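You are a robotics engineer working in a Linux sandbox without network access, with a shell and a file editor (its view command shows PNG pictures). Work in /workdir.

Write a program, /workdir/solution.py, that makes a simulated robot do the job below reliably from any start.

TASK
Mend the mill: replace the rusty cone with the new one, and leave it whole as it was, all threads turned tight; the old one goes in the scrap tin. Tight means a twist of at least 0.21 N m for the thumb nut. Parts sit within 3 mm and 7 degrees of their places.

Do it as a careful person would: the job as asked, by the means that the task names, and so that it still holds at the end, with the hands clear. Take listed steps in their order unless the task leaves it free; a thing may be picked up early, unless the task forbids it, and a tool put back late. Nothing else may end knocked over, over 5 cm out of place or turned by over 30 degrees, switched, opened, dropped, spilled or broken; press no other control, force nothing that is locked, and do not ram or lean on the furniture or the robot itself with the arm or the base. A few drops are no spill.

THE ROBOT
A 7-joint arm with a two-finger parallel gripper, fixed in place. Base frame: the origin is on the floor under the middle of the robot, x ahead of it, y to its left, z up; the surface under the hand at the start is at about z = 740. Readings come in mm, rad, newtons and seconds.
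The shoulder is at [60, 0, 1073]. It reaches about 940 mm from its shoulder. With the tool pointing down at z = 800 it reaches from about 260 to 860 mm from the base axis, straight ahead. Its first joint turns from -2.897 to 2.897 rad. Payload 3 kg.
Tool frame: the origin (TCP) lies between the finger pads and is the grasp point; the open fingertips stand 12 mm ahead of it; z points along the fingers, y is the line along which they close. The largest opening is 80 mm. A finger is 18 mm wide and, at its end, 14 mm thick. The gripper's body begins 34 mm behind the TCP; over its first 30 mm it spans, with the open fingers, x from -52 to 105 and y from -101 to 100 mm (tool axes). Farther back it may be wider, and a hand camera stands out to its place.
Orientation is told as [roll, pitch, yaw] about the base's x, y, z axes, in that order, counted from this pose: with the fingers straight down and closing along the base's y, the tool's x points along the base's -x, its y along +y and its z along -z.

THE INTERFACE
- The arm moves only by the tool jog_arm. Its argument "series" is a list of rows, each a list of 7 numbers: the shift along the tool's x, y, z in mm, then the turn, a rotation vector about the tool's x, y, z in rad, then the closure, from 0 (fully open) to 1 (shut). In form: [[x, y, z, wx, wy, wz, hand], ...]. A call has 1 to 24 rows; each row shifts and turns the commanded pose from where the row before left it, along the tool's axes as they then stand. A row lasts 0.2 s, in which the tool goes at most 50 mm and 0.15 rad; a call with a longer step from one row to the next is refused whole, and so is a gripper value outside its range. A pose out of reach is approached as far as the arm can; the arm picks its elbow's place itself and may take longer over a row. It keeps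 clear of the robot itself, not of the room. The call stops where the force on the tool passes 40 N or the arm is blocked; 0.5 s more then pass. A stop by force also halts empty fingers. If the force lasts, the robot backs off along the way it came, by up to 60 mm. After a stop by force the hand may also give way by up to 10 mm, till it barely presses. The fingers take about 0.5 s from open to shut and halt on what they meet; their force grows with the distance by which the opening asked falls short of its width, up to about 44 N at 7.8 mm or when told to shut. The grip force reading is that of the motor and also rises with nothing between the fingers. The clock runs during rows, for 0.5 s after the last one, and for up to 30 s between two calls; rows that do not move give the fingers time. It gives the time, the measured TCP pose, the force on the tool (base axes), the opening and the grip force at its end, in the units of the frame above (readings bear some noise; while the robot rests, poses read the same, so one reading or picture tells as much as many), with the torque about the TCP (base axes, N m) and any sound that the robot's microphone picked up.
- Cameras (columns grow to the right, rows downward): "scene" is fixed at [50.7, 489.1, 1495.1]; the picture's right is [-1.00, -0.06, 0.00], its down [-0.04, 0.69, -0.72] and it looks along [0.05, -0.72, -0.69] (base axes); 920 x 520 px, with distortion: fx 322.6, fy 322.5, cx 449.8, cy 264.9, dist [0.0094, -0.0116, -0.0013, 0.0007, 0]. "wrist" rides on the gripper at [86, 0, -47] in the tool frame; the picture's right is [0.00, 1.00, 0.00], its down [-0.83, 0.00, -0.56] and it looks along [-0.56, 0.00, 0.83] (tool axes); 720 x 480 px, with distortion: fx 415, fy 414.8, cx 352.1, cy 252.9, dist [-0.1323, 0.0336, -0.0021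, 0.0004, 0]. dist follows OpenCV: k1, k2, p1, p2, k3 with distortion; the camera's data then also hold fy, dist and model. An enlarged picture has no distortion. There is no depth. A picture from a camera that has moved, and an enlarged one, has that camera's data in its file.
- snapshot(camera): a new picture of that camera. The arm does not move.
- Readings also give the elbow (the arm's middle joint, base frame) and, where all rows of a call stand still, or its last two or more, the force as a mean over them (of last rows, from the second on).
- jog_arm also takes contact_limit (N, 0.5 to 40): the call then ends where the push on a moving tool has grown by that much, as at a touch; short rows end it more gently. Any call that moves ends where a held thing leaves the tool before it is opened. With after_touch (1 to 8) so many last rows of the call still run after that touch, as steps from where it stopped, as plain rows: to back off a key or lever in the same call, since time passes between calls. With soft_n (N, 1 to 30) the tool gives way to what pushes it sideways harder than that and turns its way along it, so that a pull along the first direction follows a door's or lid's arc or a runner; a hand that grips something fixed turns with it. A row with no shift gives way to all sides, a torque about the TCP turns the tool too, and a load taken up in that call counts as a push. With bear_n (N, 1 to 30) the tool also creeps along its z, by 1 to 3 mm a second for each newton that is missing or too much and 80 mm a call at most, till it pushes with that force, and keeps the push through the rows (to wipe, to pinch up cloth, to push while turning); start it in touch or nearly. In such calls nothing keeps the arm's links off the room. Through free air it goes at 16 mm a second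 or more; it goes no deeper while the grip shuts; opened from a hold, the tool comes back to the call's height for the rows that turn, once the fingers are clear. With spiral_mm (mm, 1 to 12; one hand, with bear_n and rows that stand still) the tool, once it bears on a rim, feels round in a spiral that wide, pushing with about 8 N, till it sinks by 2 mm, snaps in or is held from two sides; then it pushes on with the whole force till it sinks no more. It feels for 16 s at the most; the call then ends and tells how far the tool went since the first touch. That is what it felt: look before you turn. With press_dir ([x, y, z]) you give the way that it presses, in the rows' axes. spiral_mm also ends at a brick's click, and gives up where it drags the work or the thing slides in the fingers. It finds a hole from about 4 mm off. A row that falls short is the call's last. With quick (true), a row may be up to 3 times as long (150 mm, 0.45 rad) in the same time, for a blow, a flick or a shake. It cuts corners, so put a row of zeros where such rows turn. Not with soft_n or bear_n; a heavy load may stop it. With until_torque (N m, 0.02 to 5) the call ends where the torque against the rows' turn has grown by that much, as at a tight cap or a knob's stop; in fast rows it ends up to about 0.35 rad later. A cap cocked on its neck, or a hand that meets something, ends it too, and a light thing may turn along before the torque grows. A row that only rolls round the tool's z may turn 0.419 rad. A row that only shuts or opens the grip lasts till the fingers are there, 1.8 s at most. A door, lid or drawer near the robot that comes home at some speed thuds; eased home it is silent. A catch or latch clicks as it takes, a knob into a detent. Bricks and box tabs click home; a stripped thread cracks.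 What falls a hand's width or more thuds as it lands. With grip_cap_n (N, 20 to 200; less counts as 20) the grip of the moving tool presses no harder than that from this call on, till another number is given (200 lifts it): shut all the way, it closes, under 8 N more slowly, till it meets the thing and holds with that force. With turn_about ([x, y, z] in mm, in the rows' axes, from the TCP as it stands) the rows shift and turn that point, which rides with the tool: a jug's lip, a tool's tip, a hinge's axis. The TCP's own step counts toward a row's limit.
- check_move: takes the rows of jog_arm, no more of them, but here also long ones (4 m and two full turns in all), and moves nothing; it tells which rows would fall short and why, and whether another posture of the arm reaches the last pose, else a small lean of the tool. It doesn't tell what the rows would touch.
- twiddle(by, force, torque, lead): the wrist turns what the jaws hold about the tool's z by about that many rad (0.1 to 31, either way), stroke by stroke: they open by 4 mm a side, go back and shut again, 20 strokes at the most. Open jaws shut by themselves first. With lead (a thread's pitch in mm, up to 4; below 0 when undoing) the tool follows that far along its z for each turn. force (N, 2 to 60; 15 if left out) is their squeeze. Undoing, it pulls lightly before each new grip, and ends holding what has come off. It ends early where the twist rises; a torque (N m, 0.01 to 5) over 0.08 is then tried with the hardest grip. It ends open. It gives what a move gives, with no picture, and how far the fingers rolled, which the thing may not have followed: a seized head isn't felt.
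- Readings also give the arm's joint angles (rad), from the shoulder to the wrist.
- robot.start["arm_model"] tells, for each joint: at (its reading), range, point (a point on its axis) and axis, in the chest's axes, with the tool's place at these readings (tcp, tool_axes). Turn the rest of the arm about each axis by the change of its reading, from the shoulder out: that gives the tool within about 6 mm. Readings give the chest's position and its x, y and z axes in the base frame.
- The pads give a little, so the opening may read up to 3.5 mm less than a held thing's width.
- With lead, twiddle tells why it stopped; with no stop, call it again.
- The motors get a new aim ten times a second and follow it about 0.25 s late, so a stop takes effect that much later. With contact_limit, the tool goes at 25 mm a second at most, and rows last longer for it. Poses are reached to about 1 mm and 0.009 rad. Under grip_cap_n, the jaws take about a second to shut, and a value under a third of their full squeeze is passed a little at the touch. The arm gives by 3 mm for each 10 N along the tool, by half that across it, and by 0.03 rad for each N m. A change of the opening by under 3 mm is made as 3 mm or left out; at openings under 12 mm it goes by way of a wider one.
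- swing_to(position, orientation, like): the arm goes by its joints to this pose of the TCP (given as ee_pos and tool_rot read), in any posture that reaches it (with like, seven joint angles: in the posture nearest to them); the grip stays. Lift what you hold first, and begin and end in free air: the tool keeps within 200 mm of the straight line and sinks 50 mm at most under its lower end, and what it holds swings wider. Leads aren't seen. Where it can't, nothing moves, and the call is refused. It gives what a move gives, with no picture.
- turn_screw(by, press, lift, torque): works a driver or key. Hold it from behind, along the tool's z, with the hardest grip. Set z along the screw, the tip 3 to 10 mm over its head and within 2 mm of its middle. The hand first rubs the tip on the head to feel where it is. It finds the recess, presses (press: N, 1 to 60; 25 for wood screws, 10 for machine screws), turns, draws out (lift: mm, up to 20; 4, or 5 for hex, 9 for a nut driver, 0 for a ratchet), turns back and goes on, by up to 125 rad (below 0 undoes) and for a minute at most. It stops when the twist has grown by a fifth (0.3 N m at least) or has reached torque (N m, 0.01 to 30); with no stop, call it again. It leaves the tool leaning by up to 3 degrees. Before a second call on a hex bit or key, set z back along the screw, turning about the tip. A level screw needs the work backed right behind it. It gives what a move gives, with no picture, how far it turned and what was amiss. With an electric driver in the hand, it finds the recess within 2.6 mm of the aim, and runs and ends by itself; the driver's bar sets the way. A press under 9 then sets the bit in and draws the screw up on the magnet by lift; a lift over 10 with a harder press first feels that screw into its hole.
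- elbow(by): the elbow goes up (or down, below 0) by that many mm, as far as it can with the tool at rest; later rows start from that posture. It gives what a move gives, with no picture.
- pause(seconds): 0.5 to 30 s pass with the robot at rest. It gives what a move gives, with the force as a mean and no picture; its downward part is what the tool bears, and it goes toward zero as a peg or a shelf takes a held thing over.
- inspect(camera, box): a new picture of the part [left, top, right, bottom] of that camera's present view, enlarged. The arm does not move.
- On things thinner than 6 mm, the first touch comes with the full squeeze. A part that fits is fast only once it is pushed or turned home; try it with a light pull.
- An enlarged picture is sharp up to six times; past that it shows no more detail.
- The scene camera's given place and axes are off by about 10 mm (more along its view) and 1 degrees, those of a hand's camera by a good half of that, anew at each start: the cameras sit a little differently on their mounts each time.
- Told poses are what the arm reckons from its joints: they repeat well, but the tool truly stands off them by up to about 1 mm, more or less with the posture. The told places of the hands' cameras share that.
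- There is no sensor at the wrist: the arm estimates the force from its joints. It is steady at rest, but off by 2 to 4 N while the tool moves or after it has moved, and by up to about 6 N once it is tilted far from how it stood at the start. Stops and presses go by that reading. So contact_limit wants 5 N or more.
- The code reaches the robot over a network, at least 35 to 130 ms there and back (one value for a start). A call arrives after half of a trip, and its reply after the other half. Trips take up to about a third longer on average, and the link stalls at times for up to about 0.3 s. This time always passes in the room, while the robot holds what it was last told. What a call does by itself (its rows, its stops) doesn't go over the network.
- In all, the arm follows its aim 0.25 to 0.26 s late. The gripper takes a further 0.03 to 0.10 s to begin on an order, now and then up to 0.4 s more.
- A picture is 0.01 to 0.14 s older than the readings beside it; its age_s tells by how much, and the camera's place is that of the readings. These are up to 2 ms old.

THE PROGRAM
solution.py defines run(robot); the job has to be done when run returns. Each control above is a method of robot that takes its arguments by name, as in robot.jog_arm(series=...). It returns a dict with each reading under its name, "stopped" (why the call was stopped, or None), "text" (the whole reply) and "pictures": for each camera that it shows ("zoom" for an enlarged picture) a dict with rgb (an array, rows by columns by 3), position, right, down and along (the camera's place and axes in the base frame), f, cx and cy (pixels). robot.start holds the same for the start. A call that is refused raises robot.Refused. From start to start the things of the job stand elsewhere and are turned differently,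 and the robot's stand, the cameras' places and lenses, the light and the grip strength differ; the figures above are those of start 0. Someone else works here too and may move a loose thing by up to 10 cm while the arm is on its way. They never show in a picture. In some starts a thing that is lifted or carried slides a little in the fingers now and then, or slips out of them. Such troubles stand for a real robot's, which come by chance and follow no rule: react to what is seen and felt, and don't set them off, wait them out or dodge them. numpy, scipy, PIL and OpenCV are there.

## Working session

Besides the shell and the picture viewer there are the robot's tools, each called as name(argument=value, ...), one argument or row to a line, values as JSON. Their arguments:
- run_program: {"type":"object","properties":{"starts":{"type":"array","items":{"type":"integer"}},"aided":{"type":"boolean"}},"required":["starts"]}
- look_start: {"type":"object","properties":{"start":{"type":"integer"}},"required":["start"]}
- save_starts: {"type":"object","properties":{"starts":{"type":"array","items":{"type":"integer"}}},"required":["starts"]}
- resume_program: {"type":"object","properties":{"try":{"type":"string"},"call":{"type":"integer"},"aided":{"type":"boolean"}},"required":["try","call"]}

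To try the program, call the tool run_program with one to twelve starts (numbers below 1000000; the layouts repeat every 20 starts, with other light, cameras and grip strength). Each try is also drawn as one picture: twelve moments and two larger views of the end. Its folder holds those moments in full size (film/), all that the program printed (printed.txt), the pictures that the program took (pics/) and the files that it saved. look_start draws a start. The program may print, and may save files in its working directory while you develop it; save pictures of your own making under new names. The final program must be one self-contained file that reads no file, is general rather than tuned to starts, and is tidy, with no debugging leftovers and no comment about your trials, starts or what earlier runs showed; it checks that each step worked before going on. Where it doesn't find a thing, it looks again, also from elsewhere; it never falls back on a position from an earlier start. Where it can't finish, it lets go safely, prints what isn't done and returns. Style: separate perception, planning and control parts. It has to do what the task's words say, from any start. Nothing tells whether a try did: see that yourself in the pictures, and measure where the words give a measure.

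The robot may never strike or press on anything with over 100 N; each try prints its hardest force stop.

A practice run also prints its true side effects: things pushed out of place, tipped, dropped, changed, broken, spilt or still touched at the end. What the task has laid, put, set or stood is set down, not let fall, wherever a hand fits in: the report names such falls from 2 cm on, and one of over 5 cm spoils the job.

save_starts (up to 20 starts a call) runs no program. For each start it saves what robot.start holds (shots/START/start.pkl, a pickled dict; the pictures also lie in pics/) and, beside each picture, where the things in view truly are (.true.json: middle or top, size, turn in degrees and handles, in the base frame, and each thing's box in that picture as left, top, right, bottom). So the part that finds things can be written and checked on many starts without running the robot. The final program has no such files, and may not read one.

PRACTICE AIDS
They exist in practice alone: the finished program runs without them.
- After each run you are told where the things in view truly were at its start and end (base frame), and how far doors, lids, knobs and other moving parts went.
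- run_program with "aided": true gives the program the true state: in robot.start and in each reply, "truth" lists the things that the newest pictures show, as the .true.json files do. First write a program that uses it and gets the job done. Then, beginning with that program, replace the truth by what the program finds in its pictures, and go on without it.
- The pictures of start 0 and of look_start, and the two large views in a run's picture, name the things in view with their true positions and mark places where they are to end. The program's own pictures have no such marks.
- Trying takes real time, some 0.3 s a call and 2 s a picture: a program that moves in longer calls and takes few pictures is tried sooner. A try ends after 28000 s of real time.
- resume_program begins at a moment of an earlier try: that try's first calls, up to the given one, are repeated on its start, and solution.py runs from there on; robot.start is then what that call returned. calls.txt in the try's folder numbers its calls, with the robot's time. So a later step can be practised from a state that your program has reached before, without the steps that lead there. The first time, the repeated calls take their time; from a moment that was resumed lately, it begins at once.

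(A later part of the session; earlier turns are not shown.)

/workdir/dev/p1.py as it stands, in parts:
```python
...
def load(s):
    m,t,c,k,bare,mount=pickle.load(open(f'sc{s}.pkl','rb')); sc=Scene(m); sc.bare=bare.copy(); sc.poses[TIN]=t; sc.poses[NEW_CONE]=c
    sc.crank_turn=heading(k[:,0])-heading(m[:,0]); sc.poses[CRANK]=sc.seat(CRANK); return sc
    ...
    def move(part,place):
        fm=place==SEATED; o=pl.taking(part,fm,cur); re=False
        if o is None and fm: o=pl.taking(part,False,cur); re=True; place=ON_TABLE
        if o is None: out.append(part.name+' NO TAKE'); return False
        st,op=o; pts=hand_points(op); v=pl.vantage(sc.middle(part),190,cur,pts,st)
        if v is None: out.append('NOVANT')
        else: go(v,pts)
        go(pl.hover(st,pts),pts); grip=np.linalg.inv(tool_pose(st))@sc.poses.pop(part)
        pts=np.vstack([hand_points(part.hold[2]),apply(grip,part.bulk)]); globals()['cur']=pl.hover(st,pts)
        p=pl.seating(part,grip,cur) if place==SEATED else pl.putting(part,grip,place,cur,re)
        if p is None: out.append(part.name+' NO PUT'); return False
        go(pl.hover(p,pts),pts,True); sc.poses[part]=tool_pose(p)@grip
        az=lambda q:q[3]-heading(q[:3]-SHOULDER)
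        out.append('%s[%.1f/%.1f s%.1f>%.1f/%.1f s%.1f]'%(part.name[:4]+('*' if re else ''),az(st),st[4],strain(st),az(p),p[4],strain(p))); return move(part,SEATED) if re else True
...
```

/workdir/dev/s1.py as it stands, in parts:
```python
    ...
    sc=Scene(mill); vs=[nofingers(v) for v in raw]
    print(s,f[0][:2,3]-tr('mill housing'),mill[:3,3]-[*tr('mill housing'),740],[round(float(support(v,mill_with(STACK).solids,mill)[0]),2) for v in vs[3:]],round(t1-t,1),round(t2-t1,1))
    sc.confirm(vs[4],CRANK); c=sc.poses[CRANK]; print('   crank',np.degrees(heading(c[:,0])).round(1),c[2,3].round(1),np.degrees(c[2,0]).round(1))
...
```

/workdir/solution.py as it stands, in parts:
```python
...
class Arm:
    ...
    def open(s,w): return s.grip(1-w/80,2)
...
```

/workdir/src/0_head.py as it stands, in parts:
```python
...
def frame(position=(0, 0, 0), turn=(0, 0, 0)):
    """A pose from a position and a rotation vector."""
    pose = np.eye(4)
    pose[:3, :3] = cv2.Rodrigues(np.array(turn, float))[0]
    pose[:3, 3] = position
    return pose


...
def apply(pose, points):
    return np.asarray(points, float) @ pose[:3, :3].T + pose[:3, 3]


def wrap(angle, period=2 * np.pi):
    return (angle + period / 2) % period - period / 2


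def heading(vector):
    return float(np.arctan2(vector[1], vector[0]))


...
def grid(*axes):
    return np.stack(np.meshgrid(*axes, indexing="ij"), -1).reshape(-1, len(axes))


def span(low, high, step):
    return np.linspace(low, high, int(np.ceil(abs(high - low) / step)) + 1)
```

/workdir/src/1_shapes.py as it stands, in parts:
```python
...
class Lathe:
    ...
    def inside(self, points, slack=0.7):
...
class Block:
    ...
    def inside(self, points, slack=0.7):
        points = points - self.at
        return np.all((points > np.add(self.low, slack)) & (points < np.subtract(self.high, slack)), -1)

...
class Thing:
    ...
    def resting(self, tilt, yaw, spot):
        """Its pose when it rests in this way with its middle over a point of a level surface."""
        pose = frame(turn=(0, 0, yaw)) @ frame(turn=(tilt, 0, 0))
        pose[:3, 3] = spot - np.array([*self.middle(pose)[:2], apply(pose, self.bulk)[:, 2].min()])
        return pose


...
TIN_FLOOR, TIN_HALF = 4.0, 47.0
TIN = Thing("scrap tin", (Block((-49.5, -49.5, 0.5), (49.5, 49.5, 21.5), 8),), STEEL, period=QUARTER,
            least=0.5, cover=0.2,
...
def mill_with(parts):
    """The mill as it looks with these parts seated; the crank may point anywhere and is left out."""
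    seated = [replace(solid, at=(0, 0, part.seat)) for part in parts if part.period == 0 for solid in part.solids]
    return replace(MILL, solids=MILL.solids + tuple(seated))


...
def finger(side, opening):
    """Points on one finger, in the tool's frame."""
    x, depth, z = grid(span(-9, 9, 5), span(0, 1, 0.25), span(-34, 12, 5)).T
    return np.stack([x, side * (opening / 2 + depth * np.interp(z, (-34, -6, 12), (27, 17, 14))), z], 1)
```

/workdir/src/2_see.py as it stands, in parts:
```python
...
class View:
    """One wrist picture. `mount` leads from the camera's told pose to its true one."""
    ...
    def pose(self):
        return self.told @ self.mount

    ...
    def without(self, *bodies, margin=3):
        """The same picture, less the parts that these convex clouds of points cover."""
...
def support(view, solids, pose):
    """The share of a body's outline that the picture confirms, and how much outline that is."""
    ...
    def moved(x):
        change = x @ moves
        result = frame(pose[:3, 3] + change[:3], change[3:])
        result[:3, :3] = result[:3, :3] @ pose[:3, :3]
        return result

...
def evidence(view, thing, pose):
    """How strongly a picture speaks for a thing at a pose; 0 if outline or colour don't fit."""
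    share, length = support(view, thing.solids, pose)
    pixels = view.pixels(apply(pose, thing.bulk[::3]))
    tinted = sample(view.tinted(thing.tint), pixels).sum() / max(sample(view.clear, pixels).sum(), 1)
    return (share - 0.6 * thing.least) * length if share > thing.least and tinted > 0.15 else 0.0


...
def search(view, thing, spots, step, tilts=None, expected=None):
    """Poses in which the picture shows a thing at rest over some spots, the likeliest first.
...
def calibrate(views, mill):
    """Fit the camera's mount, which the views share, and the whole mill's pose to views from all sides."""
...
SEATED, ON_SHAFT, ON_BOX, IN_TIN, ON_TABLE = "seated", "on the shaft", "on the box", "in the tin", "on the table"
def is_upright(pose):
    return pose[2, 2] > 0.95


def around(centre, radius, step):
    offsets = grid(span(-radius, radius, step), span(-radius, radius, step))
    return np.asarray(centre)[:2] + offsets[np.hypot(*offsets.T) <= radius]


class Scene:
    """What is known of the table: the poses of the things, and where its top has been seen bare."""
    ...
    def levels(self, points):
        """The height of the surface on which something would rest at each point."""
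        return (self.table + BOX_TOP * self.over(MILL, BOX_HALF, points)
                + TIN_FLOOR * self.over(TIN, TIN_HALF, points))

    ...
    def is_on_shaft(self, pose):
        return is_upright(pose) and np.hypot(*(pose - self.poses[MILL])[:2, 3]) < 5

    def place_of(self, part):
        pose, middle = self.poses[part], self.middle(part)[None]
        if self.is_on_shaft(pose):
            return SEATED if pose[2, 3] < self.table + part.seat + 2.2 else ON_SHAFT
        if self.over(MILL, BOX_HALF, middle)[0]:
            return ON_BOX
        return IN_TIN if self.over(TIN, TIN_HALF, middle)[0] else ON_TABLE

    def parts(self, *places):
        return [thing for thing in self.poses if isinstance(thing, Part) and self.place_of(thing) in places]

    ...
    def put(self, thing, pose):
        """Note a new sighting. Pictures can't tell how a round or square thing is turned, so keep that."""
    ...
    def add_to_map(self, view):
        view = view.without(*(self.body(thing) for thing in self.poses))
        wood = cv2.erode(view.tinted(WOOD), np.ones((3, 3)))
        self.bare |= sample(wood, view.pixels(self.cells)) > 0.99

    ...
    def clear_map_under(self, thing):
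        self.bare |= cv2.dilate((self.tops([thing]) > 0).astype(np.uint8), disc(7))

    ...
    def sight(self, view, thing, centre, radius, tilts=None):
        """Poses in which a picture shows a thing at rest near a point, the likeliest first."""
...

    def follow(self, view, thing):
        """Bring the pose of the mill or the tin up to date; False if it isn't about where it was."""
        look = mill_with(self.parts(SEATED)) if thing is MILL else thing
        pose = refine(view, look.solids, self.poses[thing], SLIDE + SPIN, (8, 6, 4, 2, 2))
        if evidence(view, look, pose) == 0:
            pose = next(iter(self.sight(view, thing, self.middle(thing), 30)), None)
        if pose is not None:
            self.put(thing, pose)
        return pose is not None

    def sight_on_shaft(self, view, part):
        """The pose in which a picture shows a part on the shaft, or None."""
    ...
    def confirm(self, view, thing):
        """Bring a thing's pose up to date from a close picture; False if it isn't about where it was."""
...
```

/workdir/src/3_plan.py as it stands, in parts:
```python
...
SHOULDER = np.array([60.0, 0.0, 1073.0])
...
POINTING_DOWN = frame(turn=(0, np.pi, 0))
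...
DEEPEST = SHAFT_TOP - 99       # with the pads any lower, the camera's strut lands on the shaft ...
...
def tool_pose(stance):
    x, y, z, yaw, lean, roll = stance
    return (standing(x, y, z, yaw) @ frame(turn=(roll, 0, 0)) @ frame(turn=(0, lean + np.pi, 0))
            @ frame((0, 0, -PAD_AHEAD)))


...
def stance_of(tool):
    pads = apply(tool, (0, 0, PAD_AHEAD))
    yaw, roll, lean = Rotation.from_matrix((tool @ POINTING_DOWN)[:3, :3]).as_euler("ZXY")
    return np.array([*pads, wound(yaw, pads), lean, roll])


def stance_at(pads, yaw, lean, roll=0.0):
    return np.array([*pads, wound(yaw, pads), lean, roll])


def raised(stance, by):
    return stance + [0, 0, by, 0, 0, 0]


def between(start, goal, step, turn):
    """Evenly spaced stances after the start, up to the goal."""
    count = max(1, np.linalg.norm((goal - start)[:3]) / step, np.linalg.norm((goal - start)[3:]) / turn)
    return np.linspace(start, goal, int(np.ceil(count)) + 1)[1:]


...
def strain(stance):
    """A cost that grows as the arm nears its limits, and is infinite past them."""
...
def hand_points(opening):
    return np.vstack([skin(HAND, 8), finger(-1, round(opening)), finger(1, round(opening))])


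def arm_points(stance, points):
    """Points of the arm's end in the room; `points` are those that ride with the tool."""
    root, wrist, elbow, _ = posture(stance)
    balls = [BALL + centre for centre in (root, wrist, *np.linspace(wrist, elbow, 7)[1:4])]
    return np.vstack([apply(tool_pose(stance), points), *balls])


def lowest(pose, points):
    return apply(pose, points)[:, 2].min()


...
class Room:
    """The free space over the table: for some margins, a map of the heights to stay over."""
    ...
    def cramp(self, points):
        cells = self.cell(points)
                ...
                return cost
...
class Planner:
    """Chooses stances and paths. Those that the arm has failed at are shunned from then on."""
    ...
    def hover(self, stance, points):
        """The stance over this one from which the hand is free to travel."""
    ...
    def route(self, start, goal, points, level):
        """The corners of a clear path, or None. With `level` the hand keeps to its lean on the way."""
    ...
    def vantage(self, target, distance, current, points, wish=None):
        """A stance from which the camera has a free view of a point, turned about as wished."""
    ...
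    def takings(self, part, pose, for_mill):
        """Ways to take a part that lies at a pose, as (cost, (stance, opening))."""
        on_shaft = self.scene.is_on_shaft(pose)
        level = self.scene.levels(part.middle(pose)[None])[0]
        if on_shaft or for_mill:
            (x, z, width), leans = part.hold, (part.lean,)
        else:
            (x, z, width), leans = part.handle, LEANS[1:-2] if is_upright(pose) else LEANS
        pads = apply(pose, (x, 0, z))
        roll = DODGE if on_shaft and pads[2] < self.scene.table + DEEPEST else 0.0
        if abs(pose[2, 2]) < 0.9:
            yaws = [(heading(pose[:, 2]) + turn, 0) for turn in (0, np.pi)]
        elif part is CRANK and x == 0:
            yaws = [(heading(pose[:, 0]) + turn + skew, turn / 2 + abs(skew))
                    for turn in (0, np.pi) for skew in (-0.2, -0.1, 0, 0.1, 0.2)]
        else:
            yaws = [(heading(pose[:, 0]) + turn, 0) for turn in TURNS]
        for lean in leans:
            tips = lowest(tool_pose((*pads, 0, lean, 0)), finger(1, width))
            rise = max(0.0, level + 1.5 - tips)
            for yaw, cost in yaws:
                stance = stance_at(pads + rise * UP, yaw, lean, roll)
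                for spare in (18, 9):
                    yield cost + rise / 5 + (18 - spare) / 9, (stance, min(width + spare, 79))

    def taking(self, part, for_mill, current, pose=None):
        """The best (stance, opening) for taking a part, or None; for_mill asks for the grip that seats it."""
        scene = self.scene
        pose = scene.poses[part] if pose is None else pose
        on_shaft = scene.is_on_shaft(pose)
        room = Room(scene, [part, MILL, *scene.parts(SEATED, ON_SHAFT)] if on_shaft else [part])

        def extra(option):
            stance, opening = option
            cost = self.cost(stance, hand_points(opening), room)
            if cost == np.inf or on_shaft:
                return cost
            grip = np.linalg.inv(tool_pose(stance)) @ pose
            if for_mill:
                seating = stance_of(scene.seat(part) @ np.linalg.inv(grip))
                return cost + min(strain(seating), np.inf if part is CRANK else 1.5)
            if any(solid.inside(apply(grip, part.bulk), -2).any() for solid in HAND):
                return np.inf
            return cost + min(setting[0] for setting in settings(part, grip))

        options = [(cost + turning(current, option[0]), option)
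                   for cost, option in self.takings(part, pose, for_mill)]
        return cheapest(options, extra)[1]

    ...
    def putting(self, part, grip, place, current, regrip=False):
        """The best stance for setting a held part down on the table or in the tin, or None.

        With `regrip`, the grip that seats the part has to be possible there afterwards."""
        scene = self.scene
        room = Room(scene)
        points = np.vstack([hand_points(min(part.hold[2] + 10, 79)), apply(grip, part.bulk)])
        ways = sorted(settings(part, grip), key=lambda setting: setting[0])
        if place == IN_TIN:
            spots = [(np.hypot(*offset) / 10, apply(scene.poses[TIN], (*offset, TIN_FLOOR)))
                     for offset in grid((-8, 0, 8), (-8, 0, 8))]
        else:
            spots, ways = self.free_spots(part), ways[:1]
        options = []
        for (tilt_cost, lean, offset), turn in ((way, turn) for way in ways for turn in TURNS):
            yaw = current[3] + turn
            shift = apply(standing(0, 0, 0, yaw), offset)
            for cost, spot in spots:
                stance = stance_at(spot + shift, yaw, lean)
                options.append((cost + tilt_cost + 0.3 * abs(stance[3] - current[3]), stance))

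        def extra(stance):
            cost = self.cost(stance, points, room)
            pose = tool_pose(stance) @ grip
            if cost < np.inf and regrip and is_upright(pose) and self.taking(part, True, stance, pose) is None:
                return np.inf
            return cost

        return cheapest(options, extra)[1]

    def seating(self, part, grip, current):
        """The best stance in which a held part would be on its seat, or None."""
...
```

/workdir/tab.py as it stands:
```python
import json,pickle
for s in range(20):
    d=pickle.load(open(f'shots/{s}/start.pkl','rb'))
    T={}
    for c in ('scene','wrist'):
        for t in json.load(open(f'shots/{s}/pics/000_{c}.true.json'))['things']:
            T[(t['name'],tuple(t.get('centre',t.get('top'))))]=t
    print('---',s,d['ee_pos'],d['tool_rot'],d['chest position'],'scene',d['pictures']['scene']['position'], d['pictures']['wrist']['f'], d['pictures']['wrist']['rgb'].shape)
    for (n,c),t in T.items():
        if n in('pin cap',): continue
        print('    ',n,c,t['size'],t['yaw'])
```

```bash
cd /workdir; python3 tab.py | grep -E "tin|cone|housing|---" | sed 's/\[.*//; s/mill housing/M/; s/scrap tin/T/; s/\.0//g' | tr -s ' \t' ' ' | tr -d '\n' | sed 's/---/\n/g'; echo; cd dev; python3 - <<'E'
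from p1 import *
for s in (1,4):
  sc=load(s); pl=Planner(sc)
  for p in STACK: sc.poses.pop(p)
  room=Room(sc,[NEW_CONE]); pose=sc.poses[NEW_CONE]; print(pose[:3,3])
  out={}
  for c,(st,op) in pl.takings(NEW_CONE,pose,False):
    if op>52: continue
    grip=np.linalg.inv(tool_pose(st))@pose
    k=(strain(st),room.cramp(apply(tool_pose(st),hand_points(op))),room.cramp(arm_points(st,hand_points(op))),any(so.inside(apply(grip,NEW_CONE.bulk),-2).any() for so in HAND))
    if k[1]<9: print('  ',st[2:5],np.array(k))
E
```

```text
 0  cone (734, 110, 752)  M (660, 225, 814)  T (727, 442, 744) 
 1  cone (783, 230, 752)  M (660, 225, 814)  T (669, 493, 744) 
 2  cone (592, 115, 752)  M (660, 325, 814)  T (663, 483, 744) 
 3  cone (771, -103, 752)  M (660, 125, 814)  T (719, 354, 744) 
 4  cone (710, -20, 752)  M (660, 125, 814)  T (720, 369, 744) 
 5  cone (710, 81, 752)  M (660, 225, 814)  T (854, 392, 744) 
 6  cone (780, 154, 752)  M (660, 325, 814)  T (714, 486, 744) 
 7  cone (752, -90, 752)  M (710, 125, 814)  T (769, 294, 744) 
 8  cone (677, 92, 752)  M (660, 225, 814)  T (709, 448, 744) 
 9  cone (667, -39, 752)  M (660, 225, 814)  T (665, 452, 744) 
 10  cone (669, -168, 752)  M (660, 125, 814)  T (739, 283, 744) 
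 11  cone (684, 62, 752)  M (660, 225, 814)  T (671, 465, 744) 
 12  cone (826, 128, 752)  M (710, 125, 814)  T (696, 383, 744) 
 13  cone (713, -62, 752)  M (660, 75, 814)  T (714, 337, 744) 
 14  cone (780, -23, 752)  M (660, 75, 814)  T (726, 257, 744) 
 15  cone (773, -89, 752)  M (710, 75, 814)  T (790, 342, 744) 
 16  cone (741, 174, 752)  M (660, 325, 814)  T (642, 535, 744) 
 17  cone (770, 57, 752)  M (660, 175, 814)  T (632, 452, 744) 
 18  cone (676, 59, 752)  M (660, 175, 814)  T (630, 442, 744) 
 19  cone (669, -94, 752)  M (660, 75, 814)  T (838, 270, 744) 
[783.44 230.42 740.18]
   [750.68  -0.52   0.  ] [0.76 3.   3.   1.  ]
   [750.68  -0.26   0.  ] [0.76 1.   1.   1.  ]
   [750.68  -0.     0.  ] [0.76 1.   1.   1.  ]
   [750.68   0.26   0.  ] [0.76 1.   1.   1.  ]
   [750.68   0.52   0.  ] [0.76 3.   3.   1.  ]
   [751.71   3.4    0.12] [0.45 3.    inf 1.  ]
   [751.71  -0.52   0.12] [1.34 3.   3.   1.  ]
   [751.71  -0.26   0.12] [1.51 1.   1.   1.  ]
   [751.71  -0.     0.12] [1.62 0.   0.   1.  ]
   [751.71   0.26   0.12] [1.67 0.   0.   1.  ]
   [751.71   0.52   0.12] [1.65 3.   3.   1.  ]
   [751.71   2.88   0.12] [0.3 3.  inf 1. ]
   [751.71   3.14   0.12] [0.25 3.    inf 1.  ]
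   [752.7   -0.26   0.26] [inf  1.  1.  1.]
   [752.7   -0.     0.26] [inf  1.  1.  1.]
   [752.7    0.26   0.26] [inf  1.  1.  1.]
   [753.97  -0.     0.52] [inf  3.  3.  1.]
[710.27 -21.06 740.58]
   [753.61   0.52  -0.35] [1.35 3.   3.   1.  ]
   [753.61   0.79  -0.35] [0.76 1.   1.   1.  ]
   [753.61   1.05  -0.35] [0.31 3.   3.   1.  ]
   [753.61   1.31  -0.35] [0.06 3.   3.   1.  ]
   [752.5    0.79  -0.17] [0.51 3.   3.   1.  ]
   [752.5    1.05  -0.17] [0.29 3.   3.   1.  ]
   [752.5    1.31  -0.17] [0.13 3.   3.   1.  ]
   [751.08   3.4    0.  ] [2.67 3.   3.   1.  ]
   [751.08   3.67   0.  ] [inf  3.  3.  1.]
   [751.08  -2.36   0.  ] [inf  3.  3.  1.]
   [751.08  -1.05   0.  ] [0.09 3.   3.   1.  ]
   [751.08  -0.79   0.  ] [0.09 1.   1.   1.  ]
   [751.08  -0.52   0.  ] [0.09 3.   3.   1.  ]
   [751.08  -0.26   0.  ] [0.09 3.   3.   1.  ]
   [751.08   0.     0.  ] [0.09 3.   3.   1.  ]
   [751.08   0.26   0.  ] [0.09 3.   3.   1.  ]
   [751.08   0.52   0.  ] [0.09 3.   3.   1.  ]
   [751.08   0.79   0.  ] [0.09 3.   3.   1.  ]
   [751.08   2.09   0.  ] [0.09 3.   3.   1.  ]
   [751.08   2.36   0.  ] [0.09 1.   1.   1.  ]
   [751.08   2.62   0.  ] [0.09 3.   3.   1.  ]
   [751.08   2.88   0.  ] [0.09 3.   3.   1.  ]
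   [751.08   3.14   0.  ] [0.57 3.   3.   1.  ]
   [752.11  -2.36   0.12] [inf  3.  3.  1.]
   [752.11  -2.09   0.12] [1.52 3.   3.   1.  ]
   [752.11  -1.83   0.12] [0.18 3.   3.   1.  ]
   [752.11  -0.79   0.12] [0. 1. 1. 1.]
   [752.11  -0.52   0.12] [0. 3. 3. 1.]
   [752.11  -0.26   0.12] [0. 3. 3. 1.]
   [752.11   1.57   0.12] [0.07 3.   3.   1.  ]
   [752.11   1.83   0.12] [0.16 3.   3.   1.  ]
   [752.11   2.09   0.12] [0.27 1.   1.   1.  ]
   [752.11   2.36   0.12] [0.4 1.  1.  1. ]
   [753.1   -2.36   0.26] [inf  3.  3.  1.]
   [753.1   -2.09   0.26] [0.7 1.  1.  1. ]
   [753.1   -1.83   0.26] [0.1 3.  3.  1. ]
   [753.1   -0.79   0.26] [0. 3. 3. 1.]
   [753.1   -0.52   0.26] [0. 1. 1. 1.]
   [753.1   -0.26   0.26] [0. 3. 3. 1.]
   [753.1    0.     0.26] [0. 3. 3. 1.]
   [753.1    1.57   0.26] [0.02 3.   3.   1.  ]
   [753.1    1.83   0.26] [0.15 1.   1.   1.  ]
   [753.1    2.09   0.26] [0.41 1.   1.   1.  ]
   [753.1    2.36   0.26] [0.79 3.   3.   1.  ]
   [754.37   3.67   0.52] [inf  3.  3.  1.]
   [754.37  -2.36   0.52] [inf  3.  3.  1.]
   [754.37  -0.52   0.52] [0.58 3.   3.   1.  ]
   [754.37  -0.26   0.52] [0.84 3.   3.   1.  ]
   [754.37   0.     0.52] [0.92 3.   3.   1.  ]
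   [754.79   3.67   0.73] [inf  3.  3.  1.]
```

```bash
cd /workdir; python3 - <<'E'
s=open('src/3_plan.py').read()
s=s.replace("solid.inside(apply(grip, part.bulk), -2)","solid.inside(apply(grip, part.bulk))")
s=s.replace('''[(np.hypot(*offset) / 10, apply(scene.poses[TIN], (*offset, TIN_FLOOR)))
                     for offset in grid((-8, 0, 8), (-8, 0, 8))]''','''[(np.hypot(*offset) / 20, apply(scene.poses[TIN], (*offset, TIN_FLOOR)))
                     for offset in grid(span(-20, 20, 10), span(-20, 20, 10))]''')
open('src/3_plan.py','w').write(s)
s=open('src/2_see.py').read()
s=s.replace('''    def follow(self, view, thing):''','''    def locate(self, views, thing):
        """Note where several pictures agree that a thing stands upright on the table."""
        sightings = [(evidence(view, thing, pose), index, pose) for index, view in enumerate(views)
                     for pose in self.sight(view, thing, self.middle(MILL), 480, (0.0,))]
        best = 0.0
        for weight, index, pose in sightings:
            seconds = {other: second for second, other, near in sightings
                       if other != index and np.linalg.norm((near - pose)[:3, 3]) < 6}
            if seconds and weight + sum(seconds.values()) > best:
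                best, self.poses[thing] = weight + sum(seconds.values()), pose

    def follow(self, view, thing):''')
open('src/2_see.py','w').write(s)
E
cat > src/4_job.py <<'E'
# ======================================================================================
# Control
# ======================================================================================

TABLE = 740.0
PITCH, TIGHT = 1.25, 0.35      # the nut's thread, and the twist to which it is turned (0.21 N m is asked)
SQUEEZE = 30.0


class Mishap(Exception):
    """A step went wrong in a way that another try may mend."""


class DeadEnd(Exception):
    """The job can't be finished."""


class Arm:
    """Moves in terms of stances. `aim` is the commanded stance, `stance` the measured one."""

    def __init__(self, robot):
        self.robot = robot
        self.aim = None
        self.note(robot.start)
        self.aim = self.stance
        self.closure = float(np.clip(1 - self.width / 80, 0, 1))

    def note(self, reply):
        turn = Rotation.from_euler("xyz", reply["tool_rot"]).as_rotvec()
        self.tool = frame(reply["ee_pos"], turn) @ POINTING_DOWN
        self.stance = stance_of(self.tool)
        if self.aim is not None and abs(self.stance[4]) > 0.1:
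            self.stance[3] = self.aim[3] + wrap(self.stance[3] - self.aim[3])
        self.width, self.squeeze = reply["width"], reply["gripper_force"]
        self.stopped = reply["stopped"] or ""
        if self.stopped:
            self.aim = self.stance
        return reply

    def rows(self, stances):
        poses = [tool_pose(stance) for stance in (self.aim, *stances)]
        steps = [np.linalg.inv(a) @ b for a, b in zip(poses, poses[1:])]
        return [[*map(float, step[:3, 3]), *map(float, Rotation.from_matrix(step[:3, :3]).as_rotvec()), self.closure]
                for step in steps]

    def can_follow(self, corners):
        stances = np.vstack([between(a, b, 150, 0.5) for a, b in zip([self.aim, *corners], corners)])
        return "would fall short" not in self.robot.check_move(series=self.rows(stances)[:24])

    def move(self, goal, step=30.0, **options):
        """Go straight toward a stance; returns why the arm was stopped on the way, if it was."""
        rows = self.rows([*between(self.aim, goal, step, 0.13), goal])
        self.aim = goal
        for first in range(0, len(rows), 24):
            self.note(self.robot.jog_arm(series=rows[first:first + 24], **options))
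            if self.stopped:
                break
        return self.stopped

    def go(self, goal, step=30.0, within=3.0, **options):
        """Get to a stance, making up for what the arm falls short by."""
        for _ in range(3):
            if self.move(goal, step, **options):
                raise Mishap(f"the arm was {self.stopped}")
            error = self.stance - goal
            if np.linalg.norm(error[:3]) < within and np.abs(error[3:]).max() < 0.012:
                return
            self.aim = self.stance
        if np.linalg.norm(error[:3]) > 4 or np.abs(error[3:]).max() > 0.04:
            raise Mishap("the arm fell short of its aim")

    def ease(self, goal, limit=9.0):
        """Get to a stance slowly, stopping at any touch."""
        self.go(goal, 5.0, contact_limit=limit)

    def feel(self, goal, limit=6.0):
        """Creep toward a stance; True if something was touched on the way."""
        return bool(self.move(goal, 1.3, contact_limit=limit))

    def hand(self, opening, cap=200.0):
        self.closure = float(np.clip(1 - opening / 80, 0, 1))
        self.note(self.robot.jog_arm(series=[[0, 0, 0, 0, 0, 0, self.closure]] * 2, grip_cap_n=cap))

    def holds(self, width):
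        return self.closure == 1 and self.squeeze > 5 and -5 < self.width - width < 3

    def twiddle(self, turn, torque):
        """Turn what lies between the jaws along the nut's thread; returns how far the fingers rolled."""
        reply = self.note(self.robot.twiddle(by=turn, lead=float(np.copysign(PITCH, turn)), force=20, torque=torque))
        self.aim = self.stance
        self.closure = 1.0 if self.squeeze > 5 else float(np.clip(1 - self.width / 80, 0, 1))
        return abs(reply["fingers rolled"])

    def search_down(self):
        """Bear down lightly and feel round for the way in."""
        down = [float(v) for v in -self.tool[2, :3]]
        self.note(self.robot.jog_arm(series=[[0, 0, 0, 0, 0, 0, self.closure]] * 3,
                                     bear_n=8, spiral_mm=5, press_dir=down))
        self.aim = self.stance

    def wait(self, seconds):
        self.note(self.robot.pause(seconds=seconds))

    def picture(self):
        return self.robot.snapshot(camera="wrist")["pictures"]["wrist"]


class Job:
    """The steps of the job, each checked by sight or by feel."""

    def __init__(self, robot):
        self.arm = Arm(robot)
        self.mount = np.eye(4)
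        self.scene = self.planner = None
        self.part = self.grip = self.grip_width = None        # what the hand holds, and how
        self.for_mill = False

    # ---- looking and getting about

    def points(self):
        """Points on the hand and on what it holds, in the tool's frame."""
        load = [apply(self.grip, self.part.bulk)] if self.part else []
        return np.vstack([hand_points(self.arm.width), *load])

    def picture(self, margin=6):
        fingers = [apply(self.arm.tool, finger(side, round(self.arm.width))) for side in (-1, 1)]
        return View(self.arm.picture(), self.mount).without(*fingers, margin=margin)

    def look(self):
        """A picture of the table; of a held part it first takes in how that sits between the fingers."""
        view = self.picture()
        if self.part:
            self.check_hold()
            grip = held_pose(view, self.part, self.arm.tool, self.grip)
            self.grip = self.grip if grip is None else grip
            view = view.without(apply(self.arm.tool @ self.grip, self.part.bulk), margin=8)
        self.scene.add_to_map(view)
        return view

    def check_hold(self):
        if not self.arm.holds(self.grip_width):
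            raise Mishap(f"the {self.part.name} has left the fingers")

    def travel(self, goal, within=3.0):
        corners = self.planner.route(self.arm.aim, goal, self.points(), level=self.part is not None)
        if corners is None or not self.arm.can_follow(corners):
            self.planner.failed.append(goal)
            raise Mishap("the arm has no way there")
        for corner in corners[:-1]:
            if np.abs((corner - self.arm.aim) * [1, 1, 1, 100, 100, 100]).max() > 1:
                self.arm.go(corner, within=5.0)
        self.arm.go(goal, within=within)

    def face(self, target, distance, wish=None):
        """Bring the camera to where it has a free view of a point."""
        stance = self.planner.vantage(target, distance, self.arm.aim, self.points(), wish)
        if stance is None:
            raise Mishap("there is no place to look from")
        self.travel(stance)

    def withdraw(self):
        """Rise straight up till the hand and what it holds are free."""
        self.arm.ease(self.planner.hover(self.arm.aim, self.points()), 14.0)

    def survey(self):
        """Find the mill, calibrate the camera on it, and map the table with the tin and the new cone."""
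        for y in (150, -100, 380, -330):
            self.arm.go(raised(self.arm.aim, max(0, TABLE + 330 - self.arm.aim[2])))
            self.arm.go(np.array([430, y, TABLE + 360, 0, 0, 0]))
            first = self.picture(30)
            spots = around((620, y), 520, 6)
            found = search(first, mill_with(STACK), np.column_stack([spots, np.full(len(spots), TABLE)]), 6)
            if found and self.study(first, found[0]):
                return
        raise DeadEnd("the mill was not found")

    def study(self, first, mill):
        """Look round a likely mill and at the table in front of it; False if it isn't the mill."""
        self.scene = Scene(mill)
        self.planner = Planner(self.scene)
        self.scene.add_to_map(first)
        ahead = heading(mill[:3, 3] - SHOULDER)
        middle = mill[:3, 3] + 80 * UP
        views = []
        for target, distance, turn, lean in (
                (mill[:3, 3] + (-220, 170, 0), 450, 0, 0), (mill[:3, 3] + (-220, -170, 0), 450, 0, 0),
                (middle, 350, -1.4, 0), (middle, 300, -1.57, LEAN), (middle, 350, 0, 0),
                (middle, 350, 1.4, 0), (middle, 300, 1.57, LEAN), (middle, 300, 2.5, LEAN)):
            try:
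                self.face(target, distance, stance_at(target, ahead + turn, lean))
            except Mishap:
                continue
            views.append(self.picture(30))
        close = views[2:]
        if len(close) < 4:
            return False
        mill = calibrate(close, mill)
        if np.median([support(view, mill_with(STACK).solids, mill)[0] for view in close]) < 0.5:
            self.mount[:] = np.eye(4)
            return False
        self.scene = scene = Scene(mill)
        self.planner = Planner(scene)
        for view in (first, *views):
            scene.add_to_map(view)
        scene.clear_map_under(MILL)
        scene.note_crank(close)
        for thing in (TIN, NEW_CONE):
            scene.locate([first, *views], thing)
            if thing not in scene.poses:
                self.find(thing)
            scene.clear_map_under(thing)
        return True

    def find(self, thing):
        """Look for a thing round where it was last seen, then farther and farther off."""
        scene = self.scene
        last = scene.middle(thing if thing in scene.poses else MILL)
        if isinstance(thing, Part):
            scene.poses.pop(thing, None)
        spots = scene.poses[MILL][:3, 3] + grid((-280, -90, 100), (-400, -200, 0, 200, 400), (0,))
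        spots = sorted(spots, key=lambda spot: np.linalg.norm(spot - last))
        for spot in (np.array([*last[:2], scene.table]), *spots):
            for side in (-1, 1):
                try:
                    self.face(spot, 380, stance_at(spot, heading(spot - SHOULDER) + side * 1.4, LEAN))
                    if any(self.check_sighting(thing, pose) for pose in scene.candidates(self.look(), thing, spot)):
                        return
                except Mishap:
                    self.recover()
        raise DeadEnd(f"the {thing.name} was not found")

    def check_sighting(self, thing, pose):
        """Note a thing's pose if a closer picture from another side bears it out."""
        scene = self.scene
        before = dict(scene.poses)
        scene.put(thing, pose)
        wish = self.arm.aim.copy()
        wish[3:5] = wish[3] + np.sign(heading(wish[:3] - SHOULDER) - wish[3]), 0
        self.face(scene.middle(thing), 210 if isinstance(thing, Part) else 320, wish)
        if scene.confirm(self.look(), thing):
            scene.clear_map_under(thing)
            return True
        scene.poses = before
        return False

    def check(self, thing, view):
        """Bring a thing's pose up to date, finding it anew if need be; True if it hasn't moved."""
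        before = self.scene.poses[thing]
        if not self.scene.confirm(view, thing):
            self.find(thing)
            return False
        return np.linalg.norm((self.scene.poses[thing] - before)[:2, 3]) < 8

    def inspect(self, part, wish=None):
        """Take a close look at a part; True if it is where it was thought to be."""
        scene = self.scene
        if part not in scene.poses:
            self.find(part)
        at_mill = scene.is_on_shaft(scene.poses[part])
        if at_mill:
            wish = np.array(self.arm.aim if wish is None else wish)
            wish[4] = min(wish[4], LEAN / 2)
        self.face(scene.middle(part), 240 if at_mill else 190, wish)
        view = self.look()
        return (not at_mill or self.check(MILL, view)) and self.check(part, view)

    # ---- taking a part

    def plan_taking(self, part, goal):
        seatable = goal == SEATED and is_upright(self.scene.poses[part])
        for self.for_mill in (True, False) if seatable else (False,):
            plan = self.planner.taking(part, self.for_mill, self.arm.aim)
            if plan is not None:
                return plan
        self.find(part)
        raise Mishap(f"the hand has no room to take the {part.name}")

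    def take(self, part, goal):
        scene, arm = self.scene, self.arm
        if part not in scene.poses:
            self.find(part)
        if not any(self.inspect(part, self.plan_taking(part, goal)[0]) for _ in range(4)):
            raise Mishap(f"the {part.name} was never where it had been seen")
        if scene.place_of(part) == goal and is_upright(scene.poses[part]):
            return
        stance, opening, width = self.plan_taking(part, goal)
        arm.hand(opening)
        self.travel(self.planner.hover(stance, self.points()), within=0.6)
        try:
            arm.ease(stance)
        except Mishap:
            self.planner.failed.append(stance)
            raise
        on_shaft = scene.is_on_shaft(scene.poses[part])
        grip = np.linalg.inv(tool_pose(stance)) @ scene.poses[part]
        if part is NUT and on_shaft:
            self.unscrew(stance)
        else:
            arm.hand(0, SQUEEZE)
        if not arm.holds(width):
            raise Mishap(f"the fingers missed the {part.name}")
        del scene.poses[part]
        self.part, self.grip, self.grip_width = part, grip, width
        if stance[5]:
            self.roll_back(stance)
        self.withdraw()
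        self.look()

    def roll_back(self, stance):
        """Lift a part that was taken with a rolled hand till the hand has room to stand straight."""
        clear = np.array([*stance[:2], self.scene.table + DEEPEST + 2, *stance[3:]])
        self.arm.ease(clear, 14.0)
        straight = clear * [1, 1, 1, 1, 1, 0]
        self.arm.go(straight, contact_limit=14.0)
        self.grip = np.linalg.inv(tool_pose(stance * [1, 1, 1, 1, 1, 0])) @ tool_pose(stance) @ self.grip

    def unscrew(self, stance):
        """Turn the nut off its thread; ends holding it."""
        arm = self.arm
        top = self.scene.table + NUT.seat + NUT.hold[1] + 8.5
        turned = 0.0
        for _ in range(6):
            turned += arm.twiddle(-31, 0.6)
            if arm.holds(NUT.hold[2]):
                arm.hand(0, SQUEEZE)
                return
            at_end = turned > 38 or arm.stopped
            arm.hand(NUT.hold[2] + 12)
            centred = np.array([*stance[:2], min(arm.stance[2], top), arm.stance[3], 0, 0])
            arm.ease(centred)
            for _ in range(3 if at_end else 0):
                arm.hand(0, SQUEEZE)
                if not arm.feel(raised(centred, 10), 7.0):
                    return
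                arm.hand(NUT.hold[2] + 12)
                arm.ease(centred)
        raise Mishap("the thumb nut does not come off")

    # ---- putting a part down

    def lower(self, stance):
        """Lower the held part till it touches at about this stance; returns how much higher that was."""
        if not self.arm.move(raised(stance, 9), 5.0, contact_limit=8.0):
            self.arm.feel(raised(stance, -6))
        self.check_hold()
        return self.arm.stance[2] - stance[2]

    def release(self, pose):
        """Let go of the held part, which is to come to rest at this pose, and rise."""
        part, self.part = self.part, None
        self.scene.poses[part] = pose
        self.arm.hand(min(self.arm.width + 14, 80))
        self.withdraw()

    def set_down(self, place, regrip=False):
        """Set the held part down on the table or in the tin, and see where it has come to rest."""
        scene, part = self.scene, self.part

        def plan():
            stance = self.planner.putting(part, self.grip, place, self.arm.aim, regrip)
            if stance is None:
                raise Mishap(f"there is no room to put the {part.name} {place}")
            return stance

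        if place == IN_TIN:
            for _ in range(3):
                self.face(scene.middle(TIN), 260, plan())
                if self.check(TIN, self.look()):
                    break
        stance = plan()
        self.travel(self.planner.hover(stance, self.points()))
        self.look()
        stance[2] = level_stance(stance, part, self.grip, scene.levels(stance[None])[0])
        if self.lower(stance) > 12:
            self.planner.failed.append(stance)
            raise Mishap(f"the {part.name} met something on the way down")
        pose = self.arm.tool @ self.grip
        middle = part.middle(pose)
        spot = np.array([*middle[:2], scene.levels(middle[None])[0]])
        self.release(part.resting(0.0, heading(pose[:, 0]), spot) if pose[2, 2] > 0.6 else pose)
        self.inspect(part)

    def plan_seating(self):
        stance = self.planner.seating(self.part, self.grip, self.arm.aim)
        if stance is None:
            self.for_mill = False
            raise Mishap(f"the {self.part.name} can't be seated in this grip")
        return stance

    def seat(self):
        """Put the held part on the shaft and see that it is home."""
        scene, arm, part = self.scene, self.arm, self.part
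        for _ in range(3):
            self.travel(raised(self.planner.hover(self.plan_seating(), self.points()), 10))
            if self.check(MILL, self.look()):
                break
        stance = self.plan_seating()
        meeting = raised(stance, SHAFT_TOP - part.seat - part.entry)
        self.travel(self.planner.hover(stance, self.points()), within=0.5)
        arm.ease(raised(meeting, 5))
        arm.go(raised(meeting, 5), within=0.5)
        entered = raised(meeting, -4.5 if part is NUT else -7)
        if arm.feel(entered):
            self.work_in(entered)
        early = max(0.0, scene.table + DEEPEST + 2 - stance[2])
        rest = 6.5 if part is NUT else early
        stance = np.array([*arm.aim[:2], stance[2] + rest, *stance[3:]])
        if early > 6:
            if arm.move(stance, 5.0, contact_limit=8.0):
                self.work_in(stance)
        elif (arm.feel(raised(stance, -5)) if part is NUT else self.lower(stance) > 3.5) and part is not NUT:
            self.work_in(stance)
        self.check_hold()
        if part is NUT:
            self.tighten()
        self.release(arm.tool @ self.grip if part is CRANK else scene.seat(part))
        self.inspect(part)

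    def work_in(self, stance):
        """Work a part that has caught on an edge down to this stance."""
        self.check_hold()
        self.arm.search_down()
        if self.arm.stance[2] > stance[2] + 3.5:
            self.arm.feel(np.array([*self.arm.aim[:2], stance[2] - 2, *self.arm.aim[3:]]))
        if self.arm.stance[2] > stance[2] + 3.5:
            raise Mishap(f"the {self.part.name} does not go down the shaft")

    def tighten(self):
        """Turn the nut that sits on the shaft's tip down till it is tight."""
        arm, seat = self.arm, self.scene.seat(NUT)
        self.part, self.scene.poses[NUT] = None, seat
        height = seat[2, 3] + NUT.hold[1]
        for _ in range(5):
            arm.hand(NUT.hold[2] + 12)
            arm.go(np.array([*seat[:2, 3], np.clip(arm.stance[2], height, height + 6.5), arm.stance[3], 0, 0]),
                   5.0, 0.6, contact_limit=9.0)
            arm.twiddle(31, TIGHT)
            if "torque asked" in arm.stopped:
                self.part = NUT
                return
        raise Mishap("the thumb nut does not get tight")

    # ---- the job

    def recover(self):
        """Get the hand free after a mishap."""
        arm = self.arm
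        arm.wait(1.5)
        arm.aim = arm.stance
        if self.part and not arm.holds(self.grip_width):
            self.part = None
        if not self.part and arm.closure == 1:
            arm.hand(min(arm.width + 14, 80))
        arm.move(self.planner.hover(arm.aim, self.points()), 5.0, contact_limit=14.0)

    def bring(self, part, goal):
        """Get a part onto the table, into the tin or onto its seat, by way of the table if need be."""
        scene = self.scene
        for _ in range(9):
            try:
                if not self.part:
                    self.take(part, goal)
                if self.part and goal == SEATED and self.for_mill:
                    self.seat()
                elif self.part:
                    self.set_down(IN_TIN if goal == IN_TIN else ON_TABLE, regrip=goal == SEATED)
                if scene.place_of(part) == goal:
                    return
            except Mishap as mishap:
                print(f"Trying again: {mishap}.")
                self.recover()
        raise DeadEnd(f"the {part.name} is not {goal}")


def run(robot):
    job = Job(robot)
    job.survey()
    for part in STACK[:0:-1]:
        job.bring(part, ON_TABLE)
    job.bring(OLD_CONE, IN_TIN)
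    for part in (NEW_CONE, *STACK[1:]):
        job.bring(part, SEATED)
    print("done")
E
python3 - <<'E'
s=open('/workdir/src/3_plan.py').read()
s=s.replace("(stance, min(width + spare, 79))","(stance, min(width + spare, 79), width)")
s=s.replace("(cost, (stance, opening))","(cost, (stance, opening, width))").replace("The best (stance, opening) for taking a part, or None; for_mill asks for the grip that seats it.","The best (stance, opening, width) for taking a part, or None; for_mill asks for the seating grip.")
s=s.replace("            stance, opening = option\n","            stance, opening, _ = option\n")
s+='''

def level_stance(stance, part, grip, level):
    """The height of the pads at which the held part or the hand comes down on a level."""
    tool = tool_pose(stance)
    return stance[2] + level - min(lowest(tool @ grip, part.bulk), lowest(tool, hand_points(part.hold[2])) - 1)
'''
open('/workdir/src/3_plan.py','w').write(s)
s=open('/workdir/src/2_see.py').read()
s=s.replace('''    def follow(self, view, thing):''','''    def candidates(self, view, thing, spot):
        """The few likeliest poses of a lost thing in a picture taken over a spot."""
        poses = []
        for pose in self.sight(view, thing, spot, 230):
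            if all(np.linalg.norm(thing.middle(pose) - thing.middle(other)) > 20 for other in poses):
                poses.append(pose)
        on_shaft = self.sight_on_shaft(view, thing) if isinstance(thing, Part) else None
        return poses[:2] + ([] if on_shaft is None else [on_shaft])

    def note_crank(self, views):
        """Note which way the crank points on the whole mill."""
        turns = [heading(pose[:, 0]) for pose in (self.sight_on_shaft(view, CRANK) for view in views)
                 if pose is not None]
        if turns:
            central = min(turns, key=lambda turn: np.abs(wrap(np.array(turns) - turn)).sum())
            self.crank_turn = central - heading(self.poses[MILL][:, 0])
            self.poses[CRANK] = self.seat(CRANK)

    def follow(self, view, thing):''')
open('/workdir/src/2_see.py','w').write(s)
E
cat > dev/spy.py <<'E'


# ---------------- dev wrapper ----------------
import time as _time, traceback as _tb, json as _json, pickle as _pk
np.set_printoptions(precision=1, suppress=True, linewidth=200)
_LOG = open('log.txt', 'w'); _TR = {}; _S = {'t': 0, 'n': 0, 'pic': 0, 'job': None}
_NAMES = {'thumb nut': 'thumb nut', 'crank': 'mill crank', 'hopper with its lid': 'seed hopper', 'feed worm': 'feed worm', 'housing': 'mill housing',
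          'grinding ring': 'grinding ring', 'new cone': 'cone', 'rusty cone': 'rusty cone', 'scrap tin': 'scrap tin'}
_MID = {'thumb nut': (0, 0, 9), 'crank': (31, 0, 17), 'hopper with its lid': (0, 0, 28), 'feed worm': (0, 0, 27.5), 'housing': (0, 0, 26),
        'grinding ring': (0, 0, 13), 'new cone': (0, 0, 12), 'rusty cone': (0, 0, 12), 'scrap tin': (0, 0, 4)}
def L(*a):
    print('%6.1f #%d' % (_S['t'], _S['n']), *a, file=_LOG, flush=True)
def _err(th, pose):
    t = _TR.get(_NAMES.get(th.name))
    if t is None: return ''
    return 'err %s tilt %s/%.0f yaw %s/%.0f%s' % (apply(pose, _MID[th.name]) - t['centre'], t.get('tilt'), np.degrees(np.arccos(min(1, pose[2, 2]))), t.get('yaw'), np.degrees(heading(pose[:, 0])), '' if t['n'] >= _S['n'] - 1 else ' OLD')
class _Proxy:
    def __init__(s, r): s._r = r; s.start = r.start; s.Refused = r.Refused
    def __getattr__(s, name):
        f = getattr(s._r, name)
        def call(**kw):
            rep = f(**kw); _S['n'] += 1; _S['t'] = rep.get('time', _S['t'])
            for t in rep.get('truth', []):
                if 'centre' in t: _TR[t['name']] = dict(t, n=_S['n'])
            if name == 'snapshot': _S['pic'] += 1
            elif name == 'check_move':
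                if 'would fall short' in rep: L('   check_move', str(rep['would fall short'])[:300])
            else:
                o = {k: v for k, v in kw.items() if k != 'series'}
                L('     .', name, len(kw.get('series', [])), o or '', rep['ee_pos'], rep['tool_rot'], 'F', rep['wrist_force'], 'w', rep['width'], 'g', rep['gripper_force'], (rep['stopped'] or '')[:140], rep.get('fingers rolled', ''), rep.get('heard', ''))
            return rep
        return call
def _wrap(cls, name, before=None, after=None):
    f = getattr(cls, name)
    def g(s, *a, **k):
        if before: before(s, *a, **k)
        r = f(s, *a, **k)
        if after: after(s, r, *a, **k)
        return r
    setattr(cls, name, g)
for _n in ('take', 'set_down', 'seat', 'find', 'bring', 'work_in', 'recover', 'tighten', 'unscrew'):
    _wrap(Job, _n, lambda s, *a, _n=_n, **k: L('==', _n, *[getattr(x, 'name', x) for x in a]))
def _conf(s, r, view, th):
    p = s.poses.get(th); look = mill_with(s.parts(SEATED)) if th is MILL else th
    L('  confirm', th.name, r, 'pic', _S['pic'], *(() if p is None else (p[:3, 3], 'sup %.2f' % support(view, look.solids, p)[0], s.place_of(th) if isinstance(th, Part) else '%.1f' % np.degrees(heading(p[:, 0])), _err(th, p))))
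_wrap(Scene, 'confirm', after=_conf)
_hp = held_pose
def held_pose(view, part, tool, grip):
    r = _hp(view, part, tool, grip)
    L('  held', part.name, 'pic', _S['pic'], 'NONE' if r is None else 'moved %s sup %.2f %s' % ((r - grip)[:3, 3], support(view, part.solids, tool @ r)[0], _err(part, tool @ r)))
    return r
def _dump(s, *a, **k):
    sc = s.scene; _pk.dump(({t.name: p for t, p in sc.poses.items()}, sc.corner, np.packbits(sc.bare), sc.crank_turn, s.mount), open('state%d.pkl' % _S['n'], 'wb'))
_wrap(Job, 'bring', _dump)
_print = print
def print(*a, **k):
    _print(*a, **k)
    if 'file' not in k: L('PRINT', *a)
_run = run
def run(robot):
    t0 = _time.process_time()
    try: _run(_Proxy(robot))
    except Exception as e:
        L(_tb.format_exc()); _print('CRASH', repr(e)[:200], _tb.format_exc().split('\n')[-4])
    L('cpu', _time.process_time() - t0)
E
cat > dev/mk.sh <<'E'
#!/bin/bash
# mk.sh [extra files]: build solution.py from the pieces
cd /workdir; python3 - "$@" <<'P'
import sys,glob
s='\n\n\n'.join(open(f).read().strip('\n') for f in sorted(glob.glob('src/[0-9]*.py')))+'\n'
open('solution.py','w').write(s+''.join(open(f).read() for f in sys.argv[1:]))
P
python3 -m py_compile solution.py
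E
chmod +x dev/mk.sh; dev/mk.sh dev/spy.py; sed -i 's/st,op=o;/st,op,_=o;/' dev/p1.py; cd dev; python3 p1.py 1 4 5 | sed 's/.*rust/rust/' | cut -c1-330
```

```text
rust[-1.1/0.7 s0.0>-2.0/0.5 s0.8] new *[-0.6/0.0 s0.8>-1.1/0.0 s0.1] new [1.3/0.7 s0.0>1.7/0.7 s0.0] grin[1.5/0.7 s0.0>1.5/0.7 s0.0] hous[1.9/0.7 s0.0>1.5/0.7 s0.0] feed[1.2/0.7 s0.0>1.2/0.7 s0.0] hopp[1.3/0.7 s0.0>1.2/0.7 s0.0] cran[-1.5/0.0 s1.2>-1.7/-0.0 s0.3] thum[-1.1/0.0 s0.1>-1.4/-0.0 s0.0]
rust[-1.5/0.7 s0.0>-1.8/0.7 s0.6] new *[-0.8/0.0 s0.1>-0.7/0.0 s0.1] new [3.5/0.7 s3.2>2.1/0.7 s0.0] grin[2.3/0.7 s0.2>1.9/0.7 s0.0] hous[2.0/0.7 s0.0>1.6/0.7 s0.0] feed[-1.4/0.7 s0.0>-1.0/0.7 s0.0] hopp[-1.2/0.7 s0.0>-1.0/0.7 s0.0] cran[-1.6/0.0 s0.2>-1.6/-0.0 s0.0] thum[-1.3/0.0 s0.3>-1.5/-0.0 s0.0]
rust[-1.7/0.7 s0.0>2.7/0.7 s2.4] new *[2.2/0.1 s0.3>1.5/0.1 s0.1] new [1.5/0.7 s0.0>2.0/0.7 s0.0] grin[1.7/0.7 s0.0>2.3/0.7 s0.1] hous[-0.8/0.7 s0.0>-1.1/0.7 s0.0] feed[-1.4/0.7 s0.0>-1.4/0.7 s0.0] hopp[-1.6/0.7 s0.0>-1.7/0.7 s0.0] cran[-1.3/0.0 s0.2>-1.7/-0.0 s0.4] thum[-1.5/0.0 s0.1>-1.1/-0.0 s0.0]
```

run_program(
  starts=[0],
  aided=true,
)

```text
start 0: the program ran to its end; ended at 312 s after 74 calls; force stops 0; side effects: poppymill nut is still touched; picture: runs/023_start0/film.png
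truly, at the start (base frame, mm): cone middle [734.0, 110.0, 752.0], turned 167.0 degrees; mill housing middle [660.0, 225.0, 814.0], turned -90.0 degrees; seed hopper middle [660.0, 225.0, 852.0], turned -90.0 degrees; hopper lid middle [660.0, 225.0, 886.0], turned -90.0 degrees; mill crank middle [660.0, 194.0, 915.0], turned -90.0 degrees; thumb nut middle [660.0, 225.0, 919.0], turned -90.0 degrees; scrap tin top [727.0, 442.0, 744.0], turned -88.0 degrees; pin cap middle [570.0, -153.0, 748.0], turned -90.0 degrees; red slider middle [605.0, 85.0, 753.0], turned -100.0 degrees; swivel cover middle [571.0, -220.0, 752.0], turned -90.0 degrees; pin cap middle [640.0, -153.0, 748.0], turned -90.0 degrees; yellow slider middle [555.0, -295.0, 753.0], turned -90.0 degrees; pin cap middle [710.0, -153.0, 748.0], turned -90.0 degrees
truly, at the end (base frame, mm): cone middle [734.0, 110.0, 752.0], turned 167.0 degrees; mill housing middle [660.0, 225.0, 814.0], turned -90.0 degrees; seed hopper middle [660.0, 225.0, 852.0], turned -90.0 degrees; hopper lid middle [660.0, 226.0, 886.0], turned -90.0 degrees; mill crank middle [660.0, 193.0, 912.0], turned -90.0 degrees; thumb nut middle [660.0, 224.0, 1181.0], turned -21.0 degrees; scrap tin top [727.0, 442.0, 744.0], turned -88.0 degrees; poppy mill middle [655.0, 225.0, 832.0], turned -90.0 degrees
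Trying again: the arm has no way there.
Trying again: the arm has no way there.
Trying again: the arm has no way there.
Trying again: the arm has no way there.
Trying again: the arm has no way there.
Trying again: the arm has no way there.
Trying again: the arm has no way there.
Trying again: the arm has no way there.
Trying again: the arm has no way there.
CRASH DeadEnd('the thumb nut is not on the table')   File "solution.py", line 1509, in bring
```

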